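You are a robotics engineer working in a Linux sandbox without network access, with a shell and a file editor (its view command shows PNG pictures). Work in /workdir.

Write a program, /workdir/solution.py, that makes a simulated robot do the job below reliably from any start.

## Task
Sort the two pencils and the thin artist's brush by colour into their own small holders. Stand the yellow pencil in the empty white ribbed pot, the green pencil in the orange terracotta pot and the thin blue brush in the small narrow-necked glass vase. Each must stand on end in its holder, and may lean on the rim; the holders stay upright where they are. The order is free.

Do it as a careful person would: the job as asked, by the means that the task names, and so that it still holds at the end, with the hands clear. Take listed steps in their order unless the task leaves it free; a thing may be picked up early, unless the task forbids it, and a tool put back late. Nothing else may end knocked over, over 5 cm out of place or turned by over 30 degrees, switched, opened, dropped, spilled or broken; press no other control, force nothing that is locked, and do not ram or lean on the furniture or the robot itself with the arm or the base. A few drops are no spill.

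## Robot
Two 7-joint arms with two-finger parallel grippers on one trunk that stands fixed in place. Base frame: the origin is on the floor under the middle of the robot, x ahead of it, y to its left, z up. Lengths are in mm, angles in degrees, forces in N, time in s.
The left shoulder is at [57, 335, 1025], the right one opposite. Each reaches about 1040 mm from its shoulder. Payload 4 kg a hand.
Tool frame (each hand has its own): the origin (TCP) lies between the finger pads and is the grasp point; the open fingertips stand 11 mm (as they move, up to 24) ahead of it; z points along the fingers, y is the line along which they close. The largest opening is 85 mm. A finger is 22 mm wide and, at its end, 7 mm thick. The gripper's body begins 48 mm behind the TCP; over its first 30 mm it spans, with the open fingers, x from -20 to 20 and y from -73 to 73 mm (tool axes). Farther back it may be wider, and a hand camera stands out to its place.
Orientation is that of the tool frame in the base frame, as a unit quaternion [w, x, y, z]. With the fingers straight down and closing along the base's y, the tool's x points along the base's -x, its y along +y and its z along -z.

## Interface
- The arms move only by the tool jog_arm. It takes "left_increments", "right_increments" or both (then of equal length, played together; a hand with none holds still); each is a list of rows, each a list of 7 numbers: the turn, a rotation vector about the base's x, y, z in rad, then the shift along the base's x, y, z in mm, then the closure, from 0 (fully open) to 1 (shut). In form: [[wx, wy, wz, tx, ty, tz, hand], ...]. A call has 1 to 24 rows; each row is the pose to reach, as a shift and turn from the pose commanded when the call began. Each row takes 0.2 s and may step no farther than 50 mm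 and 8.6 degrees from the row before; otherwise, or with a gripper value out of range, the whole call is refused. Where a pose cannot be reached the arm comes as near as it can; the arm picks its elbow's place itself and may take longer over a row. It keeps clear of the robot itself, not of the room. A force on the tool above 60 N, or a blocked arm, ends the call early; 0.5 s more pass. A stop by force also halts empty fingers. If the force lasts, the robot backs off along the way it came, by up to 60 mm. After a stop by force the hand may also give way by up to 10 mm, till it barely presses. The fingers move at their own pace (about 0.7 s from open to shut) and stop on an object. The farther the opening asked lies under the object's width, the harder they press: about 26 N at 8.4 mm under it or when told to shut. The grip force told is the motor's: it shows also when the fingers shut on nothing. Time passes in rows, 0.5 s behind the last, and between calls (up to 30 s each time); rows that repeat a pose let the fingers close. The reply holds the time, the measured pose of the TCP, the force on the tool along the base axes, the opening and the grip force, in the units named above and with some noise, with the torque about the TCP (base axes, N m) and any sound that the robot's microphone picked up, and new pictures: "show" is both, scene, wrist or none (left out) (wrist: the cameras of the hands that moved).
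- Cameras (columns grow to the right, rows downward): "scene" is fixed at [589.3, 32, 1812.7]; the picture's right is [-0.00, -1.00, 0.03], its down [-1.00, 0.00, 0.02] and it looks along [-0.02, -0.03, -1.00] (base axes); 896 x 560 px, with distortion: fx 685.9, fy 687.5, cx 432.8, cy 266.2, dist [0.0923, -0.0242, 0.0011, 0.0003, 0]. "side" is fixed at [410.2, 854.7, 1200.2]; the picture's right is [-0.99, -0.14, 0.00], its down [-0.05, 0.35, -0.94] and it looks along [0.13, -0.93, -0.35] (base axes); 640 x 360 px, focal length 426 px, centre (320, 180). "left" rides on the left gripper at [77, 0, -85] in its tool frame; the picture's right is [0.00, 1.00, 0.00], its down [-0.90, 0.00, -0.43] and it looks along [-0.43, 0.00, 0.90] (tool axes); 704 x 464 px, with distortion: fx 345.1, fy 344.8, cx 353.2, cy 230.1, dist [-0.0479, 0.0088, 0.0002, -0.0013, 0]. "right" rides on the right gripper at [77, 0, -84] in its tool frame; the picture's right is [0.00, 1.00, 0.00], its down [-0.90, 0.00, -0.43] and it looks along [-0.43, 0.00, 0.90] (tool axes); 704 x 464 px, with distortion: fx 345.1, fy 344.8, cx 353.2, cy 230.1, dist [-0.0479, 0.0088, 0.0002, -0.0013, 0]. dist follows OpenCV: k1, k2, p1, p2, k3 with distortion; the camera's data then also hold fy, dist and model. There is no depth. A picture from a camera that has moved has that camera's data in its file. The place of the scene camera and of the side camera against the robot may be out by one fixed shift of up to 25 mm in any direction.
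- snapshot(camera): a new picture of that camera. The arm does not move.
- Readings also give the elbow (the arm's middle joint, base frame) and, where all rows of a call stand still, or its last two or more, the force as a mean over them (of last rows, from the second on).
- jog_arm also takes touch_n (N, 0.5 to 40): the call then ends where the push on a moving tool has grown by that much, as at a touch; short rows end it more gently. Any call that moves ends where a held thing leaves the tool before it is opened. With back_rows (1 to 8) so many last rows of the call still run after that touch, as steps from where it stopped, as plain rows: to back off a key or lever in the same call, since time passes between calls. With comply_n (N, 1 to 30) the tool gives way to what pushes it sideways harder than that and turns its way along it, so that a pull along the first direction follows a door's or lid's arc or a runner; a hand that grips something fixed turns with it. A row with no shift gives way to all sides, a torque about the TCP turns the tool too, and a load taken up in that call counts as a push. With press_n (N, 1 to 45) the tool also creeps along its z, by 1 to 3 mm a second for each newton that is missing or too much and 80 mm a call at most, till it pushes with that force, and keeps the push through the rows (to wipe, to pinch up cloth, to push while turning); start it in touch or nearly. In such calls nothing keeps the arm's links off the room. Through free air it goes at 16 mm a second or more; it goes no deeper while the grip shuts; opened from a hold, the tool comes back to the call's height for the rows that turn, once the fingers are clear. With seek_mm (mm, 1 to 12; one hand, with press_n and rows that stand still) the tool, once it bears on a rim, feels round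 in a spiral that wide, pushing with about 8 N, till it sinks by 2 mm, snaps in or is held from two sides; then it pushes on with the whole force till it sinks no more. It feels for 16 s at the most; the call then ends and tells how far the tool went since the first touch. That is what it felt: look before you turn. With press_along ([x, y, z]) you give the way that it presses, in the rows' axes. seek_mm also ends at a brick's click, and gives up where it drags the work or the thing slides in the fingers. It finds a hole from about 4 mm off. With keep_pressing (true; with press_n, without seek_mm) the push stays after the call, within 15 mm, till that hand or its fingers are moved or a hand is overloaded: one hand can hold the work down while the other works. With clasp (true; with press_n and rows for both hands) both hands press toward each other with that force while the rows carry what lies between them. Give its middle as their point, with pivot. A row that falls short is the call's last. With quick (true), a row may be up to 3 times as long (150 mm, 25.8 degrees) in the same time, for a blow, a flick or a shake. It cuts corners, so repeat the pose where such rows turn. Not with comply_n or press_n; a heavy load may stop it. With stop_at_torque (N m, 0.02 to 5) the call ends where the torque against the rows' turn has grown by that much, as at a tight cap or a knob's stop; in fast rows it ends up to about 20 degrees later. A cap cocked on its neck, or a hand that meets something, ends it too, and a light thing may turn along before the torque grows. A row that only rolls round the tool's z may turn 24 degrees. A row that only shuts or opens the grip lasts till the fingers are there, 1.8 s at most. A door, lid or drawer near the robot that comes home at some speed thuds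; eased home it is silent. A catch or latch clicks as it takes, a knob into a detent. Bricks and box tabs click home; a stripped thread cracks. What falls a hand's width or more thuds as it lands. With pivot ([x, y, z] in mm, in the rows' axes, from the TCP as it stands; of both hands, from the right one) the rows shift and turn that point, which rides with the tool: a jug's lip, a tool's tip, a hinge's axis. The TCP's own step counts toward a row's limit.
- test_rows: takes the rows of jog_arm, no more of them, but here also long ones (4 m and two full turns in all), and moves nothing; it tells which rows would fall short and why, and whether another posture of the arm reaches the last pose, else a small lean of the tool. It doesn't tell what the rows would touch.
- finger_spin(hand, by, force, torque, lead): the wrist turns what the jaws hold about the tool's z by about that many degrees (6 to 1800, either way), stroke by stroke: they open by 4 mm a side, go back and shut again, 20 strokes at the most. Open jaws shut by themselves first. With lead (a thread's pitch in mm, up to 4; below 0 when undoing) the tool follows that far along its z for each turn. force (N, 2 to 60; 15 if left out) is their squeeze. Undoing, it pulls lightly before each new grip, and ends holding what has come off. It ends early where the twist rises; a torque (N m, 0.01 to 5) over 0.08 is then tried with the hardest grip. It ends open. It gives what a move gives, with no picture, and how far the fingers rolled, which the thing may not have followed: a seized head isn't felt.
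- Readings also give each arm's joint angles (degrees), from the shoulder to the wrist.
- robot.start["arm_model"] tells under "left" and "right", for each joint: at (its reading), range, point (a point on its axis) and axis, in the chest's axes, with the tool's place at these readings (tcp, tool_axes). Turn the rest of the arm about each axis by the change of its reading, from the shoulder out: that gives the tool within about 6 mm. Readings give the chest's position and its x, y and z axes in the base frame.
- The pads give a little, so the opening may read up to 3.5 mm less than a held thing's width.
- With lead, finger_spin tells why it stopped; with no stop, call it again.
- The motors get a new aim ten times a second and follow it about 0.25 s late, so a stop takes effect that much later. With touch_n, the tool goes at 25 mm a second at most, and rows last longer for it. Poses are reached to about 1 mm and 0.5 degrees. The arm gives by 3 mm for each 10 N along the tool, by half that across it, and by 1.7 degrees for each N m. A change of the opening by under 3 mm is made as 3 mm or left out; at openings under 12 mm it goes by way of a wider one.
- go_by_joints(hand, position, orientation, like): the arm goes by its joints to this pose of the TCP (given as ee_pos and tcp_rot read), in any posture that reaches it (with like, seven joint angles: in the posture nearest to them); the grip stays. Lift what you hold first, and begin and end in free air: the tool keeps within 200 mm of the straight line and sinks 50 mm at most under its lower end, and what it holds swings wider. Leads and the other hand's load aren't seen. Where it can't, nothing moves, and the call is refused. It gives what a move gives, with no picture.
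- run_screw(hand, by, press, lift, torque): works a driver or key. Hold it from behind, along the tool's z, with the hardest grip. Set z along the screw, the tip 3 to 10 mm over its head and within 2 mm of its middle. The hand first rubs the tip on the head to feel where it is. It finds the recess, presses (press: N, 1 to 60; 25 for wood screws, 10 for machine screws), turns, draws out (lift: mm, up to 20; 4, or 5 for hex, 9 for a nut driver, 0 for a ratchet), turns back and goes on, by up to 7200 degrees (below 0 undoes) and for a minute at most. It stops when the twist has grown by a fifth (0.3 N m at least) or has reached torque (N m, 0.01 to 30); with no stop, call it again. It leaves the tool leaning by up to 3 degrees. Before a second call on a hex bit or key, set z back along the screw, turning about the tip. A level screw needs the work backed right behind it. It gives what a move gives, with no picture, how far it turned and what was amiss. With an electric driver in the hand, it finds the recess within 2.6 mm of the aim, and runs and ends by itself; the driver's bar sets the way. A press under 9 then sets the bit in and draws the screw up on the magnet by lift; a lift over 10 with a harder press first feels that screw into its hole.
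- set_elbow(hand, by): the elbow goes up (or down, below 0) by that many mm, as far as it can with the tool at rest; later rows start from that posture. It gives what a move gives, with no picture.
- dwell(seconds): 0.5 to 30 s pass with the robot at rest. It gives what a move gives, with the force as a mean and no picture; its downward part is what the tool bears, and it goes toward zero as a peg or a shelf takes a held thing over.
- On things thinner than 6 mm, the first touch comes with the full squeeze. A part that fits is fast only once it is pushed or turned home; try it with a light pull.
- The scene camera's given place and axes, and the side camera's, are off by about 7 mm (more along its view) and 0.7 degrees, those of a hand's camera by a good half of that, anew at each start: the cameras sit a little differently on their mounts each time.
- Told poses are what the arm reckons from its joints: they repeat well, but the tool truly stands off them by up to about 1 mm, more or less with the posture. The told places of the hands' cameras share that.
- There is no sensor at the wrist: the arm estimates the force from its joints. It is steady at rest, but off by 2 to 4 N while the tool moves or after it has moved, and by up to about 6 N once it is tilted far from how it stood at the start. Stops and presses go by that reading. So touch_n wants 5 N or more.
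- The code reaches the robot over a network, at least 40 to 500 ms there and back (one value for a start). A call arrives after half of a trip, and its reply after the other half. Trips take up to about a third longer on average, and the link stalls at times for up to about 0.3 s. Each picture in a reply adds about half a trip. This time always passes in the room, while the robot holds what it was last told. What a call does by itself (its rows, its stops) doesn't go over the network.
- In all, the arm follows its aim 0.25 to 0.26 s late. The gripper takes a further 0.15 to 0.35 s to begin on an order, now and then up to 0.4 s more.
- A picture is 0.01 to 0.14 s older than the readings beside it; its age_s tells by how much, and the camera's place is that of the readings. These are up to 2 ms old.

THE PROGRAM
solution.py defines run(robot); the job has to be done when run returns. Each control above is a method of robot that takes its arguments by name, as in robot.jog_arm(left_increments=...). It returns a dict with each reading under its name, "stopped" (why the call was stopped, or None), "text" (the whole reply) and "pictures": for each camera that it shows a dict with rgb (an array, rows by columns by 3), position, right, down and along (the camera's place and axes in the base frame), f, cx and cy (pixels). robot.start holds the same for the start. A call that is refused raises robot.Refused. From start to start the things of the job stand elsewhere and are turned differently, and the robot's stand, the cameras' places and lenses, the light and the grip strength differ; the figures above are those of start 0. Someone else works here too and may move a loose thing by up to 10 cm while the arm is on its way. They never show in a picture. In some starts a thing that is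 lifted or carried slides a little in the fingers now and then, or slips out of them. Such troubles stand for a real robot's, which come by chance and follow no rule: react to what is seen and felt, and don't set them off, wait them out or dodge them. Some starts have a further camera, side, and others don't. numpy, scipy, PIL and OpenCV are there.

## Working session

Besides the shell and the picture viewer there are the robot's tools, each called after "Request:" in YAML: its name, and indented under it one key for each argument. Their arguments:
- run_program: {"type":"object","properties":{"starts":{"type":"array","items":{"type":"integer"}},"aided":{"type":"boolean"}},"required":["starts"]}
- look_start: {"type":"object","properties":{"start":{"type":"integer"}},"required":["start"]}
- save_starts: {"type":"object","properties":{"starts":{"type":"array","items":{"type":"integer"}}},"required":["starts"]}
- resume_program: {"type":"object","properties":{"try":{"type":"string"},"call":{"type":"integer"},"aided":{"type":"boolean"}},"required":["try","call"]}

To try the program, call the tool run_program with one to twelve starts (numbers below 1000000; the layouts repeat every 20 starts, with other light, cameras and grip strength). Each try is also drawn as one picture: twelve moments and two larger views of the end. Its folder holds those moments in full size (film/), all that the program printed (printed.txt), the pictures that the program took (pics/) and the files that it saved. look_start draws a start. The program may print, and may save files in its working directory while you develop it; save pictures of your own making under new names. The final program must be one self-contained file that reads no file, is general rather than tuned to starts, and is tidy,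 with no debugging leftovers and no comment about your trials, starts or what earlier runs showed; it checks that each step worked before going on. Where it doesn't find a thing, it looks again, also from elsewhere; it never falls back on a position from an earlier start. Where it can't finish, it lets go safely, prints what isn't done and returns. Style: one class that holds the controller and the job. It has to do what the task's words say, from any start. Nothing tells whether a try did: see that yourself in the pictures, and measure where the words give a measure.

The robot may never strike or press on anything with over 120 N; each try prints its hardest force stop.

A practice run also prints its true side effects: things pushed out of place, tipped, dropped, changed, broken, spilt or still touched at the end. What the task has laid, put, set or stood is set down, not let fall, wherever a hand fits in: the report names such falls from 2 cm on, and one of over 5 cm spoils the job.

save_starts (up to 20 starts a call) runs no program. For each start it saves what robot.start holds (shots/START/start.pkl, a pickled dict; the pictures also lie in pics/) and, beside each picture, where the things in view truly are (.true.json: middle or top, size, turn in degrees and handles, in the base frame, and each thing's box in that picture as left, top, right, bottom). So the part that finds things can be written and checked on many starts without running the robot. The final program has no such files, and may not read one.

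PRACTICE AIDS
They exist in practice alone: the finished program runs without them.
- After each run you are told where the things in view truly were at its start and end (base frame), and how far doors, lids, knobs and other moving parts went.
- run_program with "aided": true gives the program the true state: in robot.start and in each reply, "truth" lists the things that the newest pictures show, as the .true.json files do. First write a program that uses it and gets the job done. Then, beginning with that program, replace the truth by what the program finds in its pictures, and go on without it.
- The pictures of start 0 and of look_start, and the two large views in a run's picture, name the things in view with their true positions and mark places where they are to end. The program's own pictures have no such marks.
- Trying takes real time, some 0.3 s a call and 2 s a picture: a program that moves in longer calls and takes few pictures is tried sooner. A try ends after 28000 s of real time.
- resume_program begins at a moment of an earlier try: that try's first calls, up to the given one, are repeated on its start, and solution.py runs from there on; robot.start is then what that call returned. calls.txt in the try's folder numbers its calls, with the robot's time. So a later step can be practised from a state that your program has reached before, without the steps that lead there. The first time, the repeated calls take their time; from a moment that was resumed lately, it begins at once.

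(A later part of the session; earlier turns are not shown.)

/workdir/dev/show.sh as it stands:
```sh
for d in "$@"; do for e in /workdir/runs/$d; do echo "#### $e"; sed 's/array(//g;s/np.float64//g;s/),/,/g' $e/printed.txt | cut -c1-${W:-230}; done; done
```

Request:
run_program:
  starts: [0,18]
  aided: true

```text
start 0: the program ran to its end; ended at 149 s after 58 calls; force stops 0; side effects: pencil is still touched; picture: runs/007_start0/film.png
truly, at the start (base frame, mm): pencil middle [583.0, 273.0, 764.0], turned 102.0 degrees; ribbed pot middle [775.0, 104.0, 807.0], turned -91.0 degrees; pencil middle [584.0, 39.0, 764.0], turned -55.0 degrees; spare pot top [789.0, -54.0, 767.0], turned 173.0 degrees; art brush middle [580.0, -80.0, 765.0], turned 0.0 degrees; bud vase top [457.0, -224.0, 772.0], turned -62.0 degrees; small moss ball middle [745.0, 335.0, 850.0], turned -90.0 degrees; moss crumb middle [714.0, 253.0, 763.0], turned -22.0 degrees; grey pot middle [745.0, 335.0, 791.0], turned -90.0 degrees; bud vase middle [457.0, -224.0, 835.0], turned -62.0 degrees; moss crumb middle [732.0, 203.0, 764.0], turned -59.0 degrees; moss crumb middle [740.0, 265.0, 764.0], turned 2.0 degrees; moss crumb middle [770.0, 244.0, 764.0], turned -75.0 degrees; hand vacuum power button middle [766.0, 533.0, 912.0], slid to -0.0 (shut 0.0, open 2.0); moss crumb middle [792.0, 279.0, 764.0], turned 8.0 degrees
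truly, at the end (base frame, mm): pencil middle [808.0, 125.0, 965.0], turned 33.0 degrees; ribbed pot middle [775.0, 104.0, 807.0], turned -91.0 degrees; pencil middle [584.0, 39.0, 764.0], turned -55.0 degrees; spare pot top [789.0, -54.0, 767.0], turned 173.0 degrees; art brush middle [580.0, -80.0, 765.0], turned 0.0 degrees; bud vase top [457.0, -224.0, 772.0], turned -62.0 degrees; terracotta pot middle [789.0, -54.0, 809.0], turned 173.0 degrees; ammonite label card middle [900.0, -115.0, 760.0], turned -101.0 degrees; small moss ball middle [745.0, 335.0, 850.0], turned -90.0 degrees; moss crumb middle [732.0, 203.0, 764.0], turned -59.0 degrees; ink pad middle [815.0, -245.0, 766.0], turned -81.0 degrees; moss crumb middle [770.0, 244.0, 764.0], turned -75.0 degrees; ink pad lid middle [890.0, -233.0, 775.0], turned to 172.0 degrees (shut 0.0, open 172.0); moss crumb middle [740.0, 265.0, 764.0], turned 2.0 degrees; moss crumb middle [792.0, 279.0, 764.0], turned 8.0 degrees; moss crumb middle [714.0, 253.0, 763.0], turned -22.0 degrees
truly, parts that move: hand vacuum power button slides from 0 (shut) to 2 (open) mm: -0 at the start, -0 to -0 on the way, -0 at the end; ink pad lid turns from 0 (shut) to 172 (open) degrees: 172 at the start, 172 to 172 on the way, 172 at the end
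survey 70.3 cpu 29 15 {'white ribbed pot': array([775.3, 104.1, 852. ]), 'terracotta pot': array([790.1, -53.8, 857. ]), 'glass vase': array([ 457.3, -223.2,  909. ])}
 70.3 locate_stick ('yellow', '[583.6 274.4 763.8] 102.5')
 70.3 plan_pick [('l', 0, 20, 0.9), ('l', 0, 10, 1.0), ('l', 1, 10, 1.2), ('l', 1, 20, 1.3)]
 114.0 look_between_fingers [583.8 270.4 763.8] 102.4
 117.3 lower (True, array([-0.4,  0.2, -0.3]))
 119.9 look_between_fingers [584.2 268.4 763.8] 102.4
 124.0 pick w=7.6 tip [-130.9   71.6] ang 70.0 mid [584.  269.9 863.9]
 130.3 carry ('w=7.6 tip [-130.9   71.6] ang 70.0 mid [809.8 125.6 966.2]', [0.84, -0.25, -0.48])
 134.3 measure_hold (True, 'w=7.6 tip [-129.3   72.4] ang 70.1 mid [811.  125.3 967.8]', [('pen', [810, 125, 969], 34, 81)], 19)
 136.3 measure_hold (True, 'w=7.6 tip [-129.2   72.4] ang 70.1 mid [811.7 125.3 952.5]', [('pen', [811, 125, 954], 35, 81)], 20)
 136.3 aim [776.  103.8 852. ]
 144.6 lower (False, array([ 1.4,  0.5, -5.3]))
Trying again: the yellow pencil did not reach the floor of the white ribbed pot.

start 18: the program ran to its end; ended at 215 s after 112 calls; force stops 0; side effects: pencil is still touched; picture: runs/007_start18/film.png
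truly, at the start (base frame, mm): pencil middle [543.0, 173.0, 764.0], turned -70.0 degrees; ribbed pot middle [1015.0, 29.0, 807.0], turned 79.0 degrees; pencil middle [464.0, 96.0, 764.0], turned -104.0 degrees; spare pot top [685.0, -194.0, 767.0], turned 83.0 degrees; art brush middle [580.0, -80.0, 765.0], turned 0.0 degrees; bud vase top [548.0, -210.0, 772.0], turned -157.0 degrees; bud vase middle [548.0, -210.0, 835.0], turned -157.0 degrees; terracotta pot middle [685.0, -194.0, 809.0], turned 83.0 degrees
truly, at the end (base frame, mm): pencil middle [997.0, -8.0, 965.0], turned -116.0 degrees; ribbed pot middle [1015.0, 29.0, 807.0], turned 79.0 degrees; pencil middle [464.0, 96.0, 764.0], turned -104.0 degrees; spare pot top [685.0, -194.0, 767.0], turned 83.0 degrees; art brush middle [580.0, -80.0, 765.0], turned 0.0 degrees; bud vase top [548.0, -210.0, 772.0], turned -157.0 degrees; ammonite label card middle [900.0, -115.0, 760.0], turned -101.0 degrees; ink pad lid middle [890.0, -233.0, 775.0], turned to 172.0 degrees (shut 0.0, open 172.0); ink pad middle [815.0, -245.0, 766.0], turned -81.0 degrees; terracotta pot middle [685.0, -194.0, 809.0], turned 83.0 degrees; fossils drawer middle [1225.0, -45.0, 874.0], slid to 0.0 (shut 0.0, open 150.0); rubber stamp middle [725.0, -320.0, 799.0], turned -90.0 degrees; shells drawer middle [1225.0, -215.0, 874.0], slid to 0.0 (shut 0.0, open 150.0); desk lamp middle [1131.0, 190.0, 988.0], turned -90.0 degrees; labels drawer middle [1225.0, -45.0, 797.0], slid to 0.0 (shut 0.0, open 150.0); specimen scale middle [965.0, -425.0, 769.0], turned -97.0 degrees
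truly, parts that move: hand vacuum power button slides from 0 (shut) to 2 (open) mm: -0 at the start, -0 to -0 on the way, -0 at the end; ink pad lid turns from 0 (shut) to 172 (open) degrees: 172 at the start, 172 to 172 on the way, 172 at the end; fossils drawer slides from 0 (shut) to 150 (open) mm: 0 at the start, 0 to 0 on the way, 0 at the end; shells drawer slides from 0 (shut) to 150 (open) mm: 0 at the start, 0 to 0 on the way, 0 at the end; labels drawer slides from 0 (shut) to 150 (open) mm: 0 at the start, 0 to 0 on the way, 0 at the end; keys drawer slides from 0 (shut) to 150 (open) mm: 0 at the start, 0 to 0 on the way, 0 at the end; specimen scale tare button slides from 0 (shut) to 2 (open) mm: -0 at the start, -0 to -0 on the way, -0 at the end; desk lamp switch slides from 0 (shut) to 2 (open) mm: -0 at the start, -0 to -0 on the way, -0 at the end
.5
 102.7 lower (True, array([ 0.4, -0.3,  0.2]))
 104.9 look_between_fingers [544.2 175.3 763.8] -69.6
   STOP 107.8 stopped in row 5 (left hand): the held thing left the tool; the commanded pose is now the measured one
 107.8 pick raised the yellow pencil has slipped out of the fingers
Trying again: the yellow pencil has slipped out of the fingers.
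 116.3 locate_stick ('yellow', '[546.7 170.9 763.8] -70.4')
 116.3 plan_pick [('l', 0, 10, 1.2), ('r', 0, 10, 1.7), ('l', 0, 20, 1.8), ('l', 0, 0, 2.1)]
 126.2 look_between_fingers [545.8 171.5 763.8] -70.2
 129.2 lower (True, array([ 0.8, -0.3,  0.1]))
 131.4 look_between_fingers [546.2 172.7 763.8] -70.0
   STOP 134.7 stopped in row 6 (left hand): the held thing left the tool; the commanded pose is now the measured one
 134.7 pick raised the yellow pencil has slipped out of the fingers
Trying again: the yellow pencil has slipped out of the fingers.
 143.2 locate_stick ('yellow', '[551.3 163.6 763.8] -69.0')
 143.2 plan_pick [('l', 0, 10, 1.2), ('r', 0, 10, 1.7), ('l', 0, 20, 1.9), ('l', 0, 0, 2.1)]
 153.0 look_between_fingers [549.6 164.2 763.8] -68.9
 155.9 lower (True, array([-0.,  0., -0.]))
 158.4 look_between_fingers [549.7 165.4 763.8] -69.4
   STOP 161.6 stopped in row 6 (left hand): the held thing left the tool; the commanded pose is now the measured one
 161.6 pick raised the yellow pencil has slipped out of the fingers
Trying again: the yellow pencil has slipped out of the fingers.
 170.0 locate_stick ('yellow', '[553.4 163.2 763.8] -69.1')
 170.0 plan_pick [('l', 0, 10, 1.2), ('r', 0, 10, 1.7), ('l', 0, 20, 1.9), ('l', 0, 0, 2.1)]
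 179.9 look_between_fingers [552.5 163.7 763.8] -69.2
 182.8 lower (True, array([-0.8,  0.3, -0. ]))
 185.0 look_between_fingers [551.5 164.4 763.8] -68.6
 188.4 pick w=6.8 tip [-140.7   46.9] ang 80.0 mid [552.4 163.7 863.7]
 195.6 carry ('w=6.5 tip [-140.7   46.9] ang 80.0 mid [998.4 -11.4 966.3]', [0.92, -0.36, -0.17])
 200.8 measure_hold (True, 'w=6.5 tip [-145.9   49.7] ang 80.0 mid [1000.6  -10.7  960.9]', [('pen', [999, -11, 966], -116, 95)], 37)
 202.1 measure_hold (True, 'w=6.5 tip [-144.    48.7] ang 80.1 mid [998.2 -11.  955.3]', [('pen', [997, -11, 959], -115, 95)], 38)
 203.5 measure_hold (True, 'w=6.5 tip [-143.    48.7] ang 80.1 mid [998.8  -9.5 953.5]', [('pen', [998, -10, 956], -116, 95)], 39)
 203.5 aim [1016.    29.1  852. ]
 211.3 lower (False, array([ 0.3, -0.2, -5.9]))
Trying again: the yellow pencil did not reach the floor of the white ribbed pot.
```

```bash
cd /workdir; sh dev/show.sh '007*'
```

```text
#### /workdir/runs/007_start0
survey 70.3 cpu 29 15 {'white ribbed pot': [775.3, 104.1, 852. ], 'terracotta pot': [790.1, -53.8, 857. ], 'glass vase': [ 457.3, -223.2,  909. ])}
 70.3 locate_stick ('yellow', '[583.6 274.4 763.8] 102.5')
 70.3 plan_pick [('l', 0, 20, 0.9, ('l', 0, 10, 1.0, ('l', 1, 10, 1.2, ('l', 1, 20, 1.3)]
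 114.0 look_between_fingers [583.8 270.4 763.8] 102.4
 117.3 lower (True, [-0.4,  0.2, -0.3]))
 119.9 look_between_fingers [584.2 268.4 763.8] 102.4
 124.0 pick w=7.6 tip [-130.9   71.6] ang 70.0 mid [584.  269.9 863.9]
 130.3 carry ('w=7.6 tip [-130.9   71.6] ang 70.0 mid [809.8 125.6 966.2]', [0.84, -0.25, -0.48])
 134.3 measure_hold (True, 'w=7.6 tip [-129.3   72.4] ang 70.1 mid [811.  125.3 967.8]', [('pen', [810, 125, 969], 34, 81)], 19)
 136.3 measure_hold (True, 'w=7.6 tip [-129.2   72.4] ang 70.1 mid [811.7 125.3 952.5]', [('pen', [811, 125, 954], 35, 81)], 20)
 136.3 aim [776.  103.8 852. ]
 144.6 lower (False, [ 1.4,  0.5, -5.3]))
Trying again: the yellow pencil did not reach the floor of the white ribbed pot.
#### /workdir/runs/007_start18
survey 63.5 cpu 29 15 {'white ribbed pot': [1016.1,   27.9,  852. ], 'terracotta pot': [ 686.5, -194.9,  857. ], 'glass vase': [ 548.4, -210.2,  909. ])}
 63.5 locate_stick ('yellow', '[545.  173.4 763.8] -69.5')
 63.5 plan_pick [('l', 0, 10, 1.2, ('r', 0, 10, 1.7, ('l', 0, 20, 1.8, ('l', 0, 0, 2.1)]
 99.7 look_between_fingers [543.8 173.4 763.8] -69.5
 102.7 lower (True, [ 0.4, -0.3,  0.2]))
 104.9 look_between_fingers [544.2 175.3 763.8] -69.6
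   STOP 107.8 stopped in row 5 (left hand): the held thing left the tool; the commanded pose is now the measured one
 107.8 pick raised the yellow pencil has slipped out of the fingers
Trying again: the yellow pencil has slipped out of the fingers.
 116.3 locate_stick ('yellow', '[546.7 170.9 763.8] -70.4')
 116.3 plan_pick [('l', 0, 10, 1.2, ('r', 0, 10, 1.7, ('l', 0, 20, 1.8, ('l', 0, 0, 2.1)]
 126.2 look_between_fingers [545.8 171.5 763.8] -70.2
 129.2 lower (True, [ 0.8, -0.3,  0.1]))
 131.4 look_between_fingers [546.2 172.7 763.8] -70.0
   STOP 134.7 stopped in row 6 (left hand): the held thing left the tool; the commanded pose is now the measured one
 134.7 pick raised the yellow pencil has slipped out of the fingers
Trying again: the yellow pencil has slipped out of the fingers.
 143.2 locate_stick ('yellow', '[551.3 163.6 763.8] -69.0')
 143.2 plan_pick [('l', 0, 10, 1.2, ('r', 0, 10, 1.7, ('l', 0, 20, 1.9, ('l', 0, 0, 2.1)]
 153.0 look_between_fingers [549.6 164.2 763.8] -68.9
 155.9 lower (True, [-0.,  0., -0.]))
 158.4 look_between_fingers [549.7 165.4 763.8] -69.4
   STOP 161.6 stopped in row 6 (left hand): the held thing left the tool; the commanded pose is now the measured one
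 161.6 pick raised the yellow pencil has slipped out of the fingers
Trying again: the yellow pencil has slipped out of the fingers.
 170.0 locate_stick ('yellow', '[553.4 163.2 763.8] -69.1')
 170.0 plan_pick [('l', 0, 10, 1.2, ('r', 0, 10, 1.7, ('l', 0, 20, 1.9, ('l', 0, 0, 2.1)]
 179.9 look_between_fingers [552.5 163.7 763.8] -69.2
 182.8 lower (True, [-0.8,  0.3, -0. ]))
 185.0 look_between_fingers [551.5 164.4 763.8] -68.6
 188.4 pick w=6.8 tip [-140.7   46.9] ang 80.0 mid [552.4 163.7 863.7]
 195.6 carry ('w=6.5 tip [-140.7   46.9] ang 80.0 mid [998.4 -11.4 966.3]', [0.92, -0.36, -0.17])
 200.8 measure_hold (True, 'w=6.5 tip [-145.9   49.7] ang 80.0 mid [1000.6  -10.7  960.9]', [('pen', [999, -11, 966], -116, 95)], 37)
 202.1 measure_hold (True, 'w=6.5 tip [-144.    48.7] ang 80.1 mid [998.2 -11.  955.3]', [('pen', [997, -11, 959], -115, 95)], 38)
 203.5 measure_hold (True, 'w=6.5 tip [-143.    48.7] ang 80.1 mid [998.8  -9.5 953.5]', [('pen', [998, -10, 956], -116, 95)], 39)
 203.5 aim [1016.    29.1  852. ]
 211.3 lower (False, [ 0.3, -0.2, -5.9]))
Trying again: the yellow pencil did not reach the floor of the white ribbed pot.
```

```bash
cd /workdir; wc -l dev/*.py; cat dev/p1_head.py dev/p2_cam.py
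```

```text
    31 dev/base.py
    16 dev/data.py
    35 dev/dbg.py
    13 dev/lean.py
  1152 dev/lib.py
    17 dev/logs.py
    60 dev/mech.py
    10 dev/mont.py
   180 dev/p1_head.py
   168 dev/p2_cam.py
   206 dev/p3_find.py
   279 dev/p4_ctl.py
    86 dev/p5_job.py
   233 dev/p6_job.py
    30 dev/trace.py
   114 dev/vis.py
  2630 total
"""Stand two pencils and an artist's brush in their holders.

The three cameras are calibrated against each other on the grain of the table, and stereo
pairs from the hands give a map of the clutter. One hand pinches a stick near its upper end
and turns it upright over the holder; the other hand's camera measures how the stick sits in
the fingers and where the mouth is, while the stick is lowered and set down.

Lengths are in mm and angles in degrees, in the base frame unless said otherwise.
"""
from types import SimpleNamespace as Record

import cv2
import numpy as np
from scipy import ndimage
from scipy.optimize import least_squares
from scipy.spatial.transform import Rotation

TABLE = 760.0
UP = np.array([0.0, 0.0, 1.0])
SIDE = {"left": 1, "right": -1}
OTHER = {"left": "right", "right": "left"}
CAMERAS = ("left", "right", "scene")
FULL_OPENING = 85.0
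FINGERTIP = 24.0
PAD_HALF = 11.0
CAMERA_AT = np.array([77.0, 0.0, -85.0])
PINCH = 24.0
RELEASE = 40.0
HOVER = 100.0
LEAN = 13.0
FOOT_OFFSET = 22.0
CELL = 8.0
ROOM_CORNER = np.array([200.0, -1000.0, 720.0])
ROOM_CELLS = (160, 250, 100)

# Holders: heights of rim and floor, radii of the rim's ridge, of the mouth and of the floor,
# and the outline as stacked cylinders (radius, top).
WHITE_POT = dict(name="white ribbed pot", tint="grey", rim=852.0, floor=769.0, ring=51.0,
                 mouth=49.0, base=42.0, outline=[(56, 853)])
CLAY_POT = dict(name="terracotta pot", tint="clay", rim=857.0, floor=767.0, ring=56.0,
                mouth=51.0, base=33.0, outline=[(59, 858)])
VASE = dict(name="glass vase", tint=None, rim=909.0, floor=772.0, ring=10.8,
            mouth=8.0, base=24.0, outline=[(35, 815), (24, 845), (13, 910)])

# Sticks: whole length, the painted part and the place of the grip, all measured from the
# blunt end (the eraser, or the tail of the handle).
PENCIL = dict(length=174.0, paint=(24.0, 160.0), radius=3.8, grip=146.0, reversible=True)
BRUSH = dict(length=224.0, paint=(0.0, 164.5), radius=4.6, grip=160.0, reversible=False)
JOBS = [(dict(PENCIL, name="yellow pencil", tint="yellow"), WHITE_POT),
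        (dict(PENCIL, name="green pencil", tint="green"), CLAY_POT),
        (dict(BRUSH, name="blue brush", tint="blue"), VASE)]


# ---------------------------------------------------------------------------- geometry

def unit(v):
    v = np.asarray(v, float)
    return v / np.maximum(np.linalg.norm(v, axis=-1, keepdims=True), 1e-9)


def turn(axis, degrees):
    """Rotation matrices about one axis, for one angle or an array of them."""
    x, y, z = unit(axis)
    k = np.array([[0, -z, y], [z, 0, -x], [-y, x, 0]])
    a = np.radians(degrees)[..., None, None]
    return np.eye(3) + np.sin(a) * k + (1 - np.cos(a)) * (k @ k)


def heading(degrees):
    a = np.radians(degrees)
    return np.array([np.cos(a), np.sin(a), 0.0])


def bearing(v):
    return np.degrees(np.arctan2(v[..., 1], v[..., 0]))


def wrap(degrees):
    return (degrees + 180) % 360 - 180


def angle_between(a, b):
    return float(np.degrees(np.arccos(np.clip(unit(a) @ unit(b), -1, 1))))


def hand_axes(yaw, pitch):
    """Tool axes with the camera's side toward yaw and the fingers raised from straight down
    toward that side by pitch."""
    return turn(UP, yaw) @ turn([0, -1, 0], pitch) @ np.diag([1.0, -1.0, -1.0])


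def hand_spheres(opening):
    """Spheres (x, y, z, radius) in the tool frame that cover the hand; the fingers come first."""
    fingers = [(0, s * (opening / 2 + 6), z, 12) for s in (1, -1) for z in (12, -4, -20)]
    links = [(0, s * y, z, 18) for s in (1, -1)
             for y, z in ((34 + opening / 4, -48), (52 + opening / 12, -70), (26, -85))]
    rest = [(0, 0, -62, 22), (0, 0, -125, 41), (-40, 0, -106, 29), (79, 0, -105, 22),
            (52, 0, -120, 14), (56, 24, -157, 27), (56, -24, -157, 27), (0, 0, -175, 43),
            (0, 0, -215, 43), (0, 0, -255, 47), (0, 0, -310, 68)]
    return np.array(fingers + links + rest, float)


def grid(origin, across, down, columns, rows):
    return (np.asarray(origin, float) + np.arange(rows)[:, None, None] * np.asarray(down, float)
            + np.arange(columns)[None, :, None] * np.asarray(across, float))


def level_grid(corner, size, z, step):
    """Points of a level rectangle: rows run along x, columns along y."""
    return grid((corner[0], corner[1], z), (0, step, 0), (step, 0, 0),
                int(size[1] / step) + 1, int(size[0] / step) + 1)


# ---------------------------------------------------------------------------- kinematics

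def make_arm(model, chest, chest_axes):
    arm = Record(at=np.array(model["at"]), limits=np.array(model["range"]),
                 points=chest + np.array(model["point"]) @ chest_axes,
                 axes=np.array(model["axis"]) @ chest_axes,
                 tcp=chest + np.array(model["tcp"]) @ chest_axes,
                 tool=Rotation.from_matrix((np.array(model["tool_axes"]) @ chest_axes).T).as_matrix())
    tcp, arm.upright_tool, points, axes = forward(arm, np.zeros(7))
    arm.signs = np.sign(axes[:, 1] + axes[:, 2])
    arm.shoulder = np.array([points[0, 0], points[0, 1], points[1, 2]])
    arm.lengths = np.diff([points[1, 2], points[3, 2], points[5, 2], tcp[2]])
    return arm


def forward(arm, q):
    """Tool position and axes, and each joint's point and axis, for joint angles (..., 7)."""
    rot = np.broadcast_to(np.eye(3), q.shape[:-1] + (3, 3))
    shift = np.zeros(q.shape[:-1] + (3,))
    points, axes = [], []
    for i in range(7):
        points.append(rot @ arm.points[i] + shift)
        axes.append(rot @ arm.axes[i])
        rot = rot @ turn(arm.axes[i], q[..., i] - arm.at[i])
        shift = points[-1] - rot @ arm.points[i]
    return rot @ arm.tcp + shift, rot @ arm.tool, np.stack(points, -2), np.stack(axes, -2)


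def postures(arm, p, rot):
    """Joint angles (n, k, 7), elbows (n, k, 3) and costs (n, k) of k postures for n poses.

    The small side offsets of the links are left out. The cost is infinite out of reach, and
    grows near the joints' ends and as the elbow swings away from the top."""
    upper, fore, hand = arm.lengths
    swivel, back, flip = (a.ravel() for a in np.meshgrid(np.arange(-60, 61, 15), (0, 1), (0, 1)))
    line = (p - hand * rot[:, :, 2] - arm.shoulder)[:, None]
    span = np.linalg.norm(line, axis=-1, keepdims=True)
    way = line / span
    along = (span ** 2 + upper ** 2 - fore ** 2) / (2 * span)
    top = unit(UP - way * way[..., 2:])
    a = np.radians(swivel)[:, None]
    elbow = way * along + np.sqrt(np.maximum(upper ** 2 - along ** 2, 0)) * (
        top * np.cos(a) + np.cross(way, top) * np.sin(a))
    frame, q = np.eye(3), []
    for link, other_way in ((elbow, back), (line - elbow, 0), (rot[:, None, :, 2], flip)):
        local = (unit(link)[..., None, :] @ frame)[..., 0, :]
        q.append(wrap(bearing(local) + 180 * other_way))
        q.append(np.degrees(np.arccos(np.clip(local[..., 2], -1, 1))) * (1 - 2 * other_way))
        frame = frame @ turn(UP, q[-2]) @ turn([0, 1, 0], q[-1])
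    rest = np.swapaxes(frame, -1, -2) @ (rot @ arm.upright_tool.T)[:, None]
    q = np.stack(q + [bearing(rest[..., 0])], -1) * arm.signs
    margin = np.minimum(q - arm.limits[:, 0], arm.limits[:, 1] - q)
    cost = ((np.maximum(22 - margin, 0) / 10) ** 2).sum(-1) + (swivel / 50) ** 2
    cost += (q[..., 2] / 120) ** 2 + (q[..., 0] / 150) ** 2 + (q[..., 4] / 200) ** 2
    cost[(margin.min(-1) < 4) | (along[..., 0] > upper) | (span[..., 0] > upper + fore)] = np.inf
    return q, arm.shoulder + elbow, cost


def arm_spheres(arm, p, rot, elbow, opening):
    """Centres (..., s, 3) and radii (s) of spheres that cover the hand and the arm."""
    hand = hand_spheres(opening)
    centres = p[..., None, :] + hand[:, :3] @ np.swapaxes(rot, -1, -2)
    wrist, elbow = centres[..., -1:, :], elbow[..., None, :]
    t = np.array([0.25, 0.5, 0.75, 1.0])[:, None]
    links = [wrist + t * (elbow - wrist), elbow + t * (arm.shoulder - elbow)]
    return (np.concatenate([centres] + links, -2),
            np.r_[hand[:, 3], 52, 52, 58, 72, 62, 58, 58, 70])


# ---------------------------------------------------------------------------- cameras

def make_view(picture, camera):
    axes = np.column_stack([picture["right"], picture["down"], picture["along"]])
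    view = Record(camera=camera, rgb=np.ascontiguousarray(picture["rgb"], dtype=np.uint8),
                  told_position=np.array(picture["position"], float),
                  told_axes=Rotation.from_matrix(axes).as_matrix(),
                  focal=np.array([picture["f"], picture.get("fy", picture["f"])]),
                  centre=np.array([picture["cx"], picture["cy"]]),
                  dist=np.array(picture.get("dist", np.zeros(5)), float))
    view.clear = np.zeros(view.rgb.shape[:2], np.uint8)
    view.clear[2:-2, 2:-2] = 255
    if camera != "scene":
        finger = np.array([(95, 30), (165, 30), (235, 110), (400, 150), (400, 260), (0, 260),
                           (0, 205), (125, 205), (95, 120)])
        for side in (1, -1):
            cv2.fillPoly(view.clear, [(finger * (side, 1) + view.centre).astype(np.int32)], 0)
    mount(view, np.zeros(6))
    return view


def mount(view, error):
    """Correct the camera's told place by a shift and a turn in its own axes."""
    view.position = view.told_position + view.told_axes @ error[:3]
    view.axes = view.told_axes @ Rotation.from_rotvec(np.radians(error[3:6])).as_matrix()


def project(view, points):
    local = (np.asarray(points, float) - view.position) @ view.axes
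    depth = np.maximum(local[..., 2], 1e-3)
    x, y = local[..., 0] / depth, local[..., 1] / depth
    outside = x * x + y * y > 2.2
    r2 = np.minimum(x * x + y * y, 2.2)
    k1, k2, p1, p2, k3 = view.dist
    gain = 1 + r2 * (k1 + r2 * (k2 + r2 * k3))
    pixels = np.stack([x * gain + 2 * p1 * x * y + p2 * (r2 + 2 * x * x),
                       y * gain + 2 * p2 * x * y + p1 * (r2 + 2 * y * y)], -1)
    return np.where(outside[..., None], -1e4, pixels * view.focal + view.centre)


def sample(view, points, image):
    """The image's values at a grid of points in the room, and where the camera sees them."""
    pixels = project(view, points).astype(np.float32)
    values = cv2.remap(image, pixels, None, cv2.INTER_LINEAR, borderMode=cv2.BORDER_REPLICATE)
    return values, cv2.remap(view.clear, pixels, None, cv2.INTER_NEAREST) > 0


def footprint(view, points):
    """Length on a level plane that one pixel covers at these points."""
    sight = view.position - points
    return (sight ** 2).sum(-1) / np.maximum(sight[..., 2], 1) / view.focal[0]


def log_grey(view):
    return np.log(cv2.cvtColor(view.rgb, cv2.COLOR_RGB2GRAY).astype(np.float32) + 12)


def grain_map(view, points):
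    grey, seen = sample(view, points, log_grey(view))
    grain = cv2.GaussianBlur(grey, (0, 0), 1) - cv2.GaussianBlur(grey, (0, 0), 5)
    return np.clip(grain, -0.08, 0.08), seen & (footprint(view, points) < 3.6)


def match_grain(first, second, reach, spacing, half=20):
    """Cells of the first map, and how far off (in cells) the second shows the same grain."""
    both = cv2.erode((first[1] & second[1]).astype(np.uint8), np.ones((2 * half + 13,) * 2, np.uint8))
    wide = half + reach
    cells, offsets = [], []
    for r in range(wide, both.shape[0] - wide, spacing):
        for c in range(wide, both.shape[1] - wide, spacing):
            if not both[r, c]:
                continue
            score = cv2.matchTemplate(second[0][r - wide:r + wide + 1, c - wide:c + wide + 1],
                                      first[0][r - half:r + half + 1, c - half:c + half + 1],
                                      cv2.TM_CCOEFF_NORMED)
            peak = find_peak(score, sharpness=0.006)
            if peak is not None and score.max() > 0.6:
                cells.append((r, c))
                offsets.append(peak - reach)
    return np.array(cells), np.array(offsets)


def find_peak(score, sharpness=0.0):
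    """Row and column of a map's highest point, between cells; None if blunt or at the edge."""
    r, c = np.unravel_index(np.argmax(score), score.shape)
    if not (0 < r < score.shape[0] - 1 and 0 < c < score.shape[1] - 1):
        return None
    n = score[r - 1:r + 2, c - 1:c + 2].astype(float)
    slope = np.array([n[2, 1] - n[0, 1], n[1, 2] - n[1, 0]]) / 2
    mixed = (n[2, 2] + n[0, 0] - n[0, 2] - n[2, 0]) / 4
    bend = np.array([[n[2, 1] + n[0, 1] - 2 * n[1, 1], mixed],
                     [mixed, n[1, 2] + n[1, 0] - 2 * n[1, 1]]])
    if np.linalg.eigvalsh(bend)[1] >= -sharpness:
        return None
    return np.array([r, c]) - np.clip(np.linalg.solve(bend, slope), -1, 1)


def calibrate(views):
    """Mounting errors of the cameras that make all views agree on the table's grain, and the
    typical disagreement that is left."""
    step = 1.25
    points = level_grid((300, -700), (850, 1400), TABLE, step)
    spread = np.array([3, 3, 3, 0.4, 0.4, 0.4] * 2 + [15, 15, 15, 0.8, 0.8, 0.8])
    errors, pairs = np.zeros(18), []

    def apply(errors):
        for view in views:
            mount(view, errors.reshape(3, 6)[CAMERAS.index(view.camera)])

    def hit(view, rays):
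        rays = rays @ view.axes.T
        return view.position[:2] + rays[:, :2] * (TABLE - view.position[2]) / rays[:, 2:]

    def gaps(errors):
        apply(errors)
        return [hit(a, rays_a) - hit(b, rays_b) for a, rays_a, b, rays_b in pairs]

    for reach, spacing, scales in ((40, 48, (20, 8, 3, 1.5)), (5, 30, (1.5, 1.0))):
        apply(errors)
        maps, pairs = [grain_map(view, points) for view in views], []
        for i, a in enumerate(views):
            for j, b in enumerate(views[:i]):
                cells, offsets = match_grain(maps[i], maps[j], reach, spacing)
                if len(cells) >= 6:
                    here = points[cells[:, 0], cells[:, 1]]
                    there = here + np.pad(offsets * step, ((0, 0), (0, 1)))
                    pairs.append((a, (here - a.position) @ a.axes, b, (there - b.position) @ b.axes))
        if len(pairs) < 6:
            return errors.reshape(3, 6), np.inf
        for scale in scales:
            weights = [1 / (1 + (g ** 2).sum(1, keepdims=True) / scale ** 2) for g in gaps(errors)]
            weights = [w * min(1, np.sqrt(8 / (w ** 2).sum())) for w in weights]
            errors = least_squares(
                lambda e: np.concatenate([(g * w).ravel() for g, w in zip(gaps(e), weights)]
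                                         + [e / spread]), errors, method="lm").x
    return errors.reshape(3, 6), np.median(np.linalg.norm(np.vstack(gaps(errors)), axis=1))


def stereo_points(a, b):
    """Points of the room from two pictures taken side by side."""
    if (b.position - a.position) @ a.axes[:, 0] < 0:
        a, b = b, a
    base, focal, widest = np.linalg.norm(b.position - a.position), a.focal[0], 96
    across = unit(b.position - a.position)
    down = unit(np.cross(a.axes[:, 2], across))
    rows, columns = a.clear.shape
    rays = grid(np.cross(across, down) - (across * (columns / 2 + widest) + down * rows / 2) / focal,
                across / focal, down / focal, columns + 2 * widest, rows)
    images, seen = zip(*(sample(v, v.position + 500 * rays,
                                cv2.GaussianBlur(np.uint8(np.sqrt(v.rgb * 255.0)), (0, 0), 0.7))
                         for v in (a, b)))
    seen = [ndimage.minimum_filter(s, 9) for s in seen]
    matcher = cv2.StereoSGBM_create(0, widest, 7, P1=600, P2=2400, disp12MaxDiff=1,
                                    uniquenessRatio=12, speckleWindowSize=120, speckleRange=1,
                                    mode=cv2.STEREO_SGBM_MODE_HH)
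    shift = matcher.compute(*images) / 16.0
    mirrored = matcher.compute(*(np.ascontiguousarray(i[:, ::-1]) for i in images[::-1]))[:, ::-1] / 16.0
    r, c = np.indices(shift.shape)
    c = np.clip(np.round(c - shift).astype(int), 0, c.max())
    good = (shift > 8) & seen[0] & seen[1][r, c] & (np.abs(mirrored[r, c] - shift) < 1)
    shift, rays = shift[good], rays[good]
    excess = shift - focal * base * rays[:, 2] / (TABLE - a.position[2])
    if (np.abs(excess) < 2).sum() > 2000:
        bias = np.median(excess[np.abs(excess) < 2])
        shift -= np.median(excess[np.abs(excess - bias) < 0.6])
    return a.position + rays * (focal * base / shift)[:, None]
```

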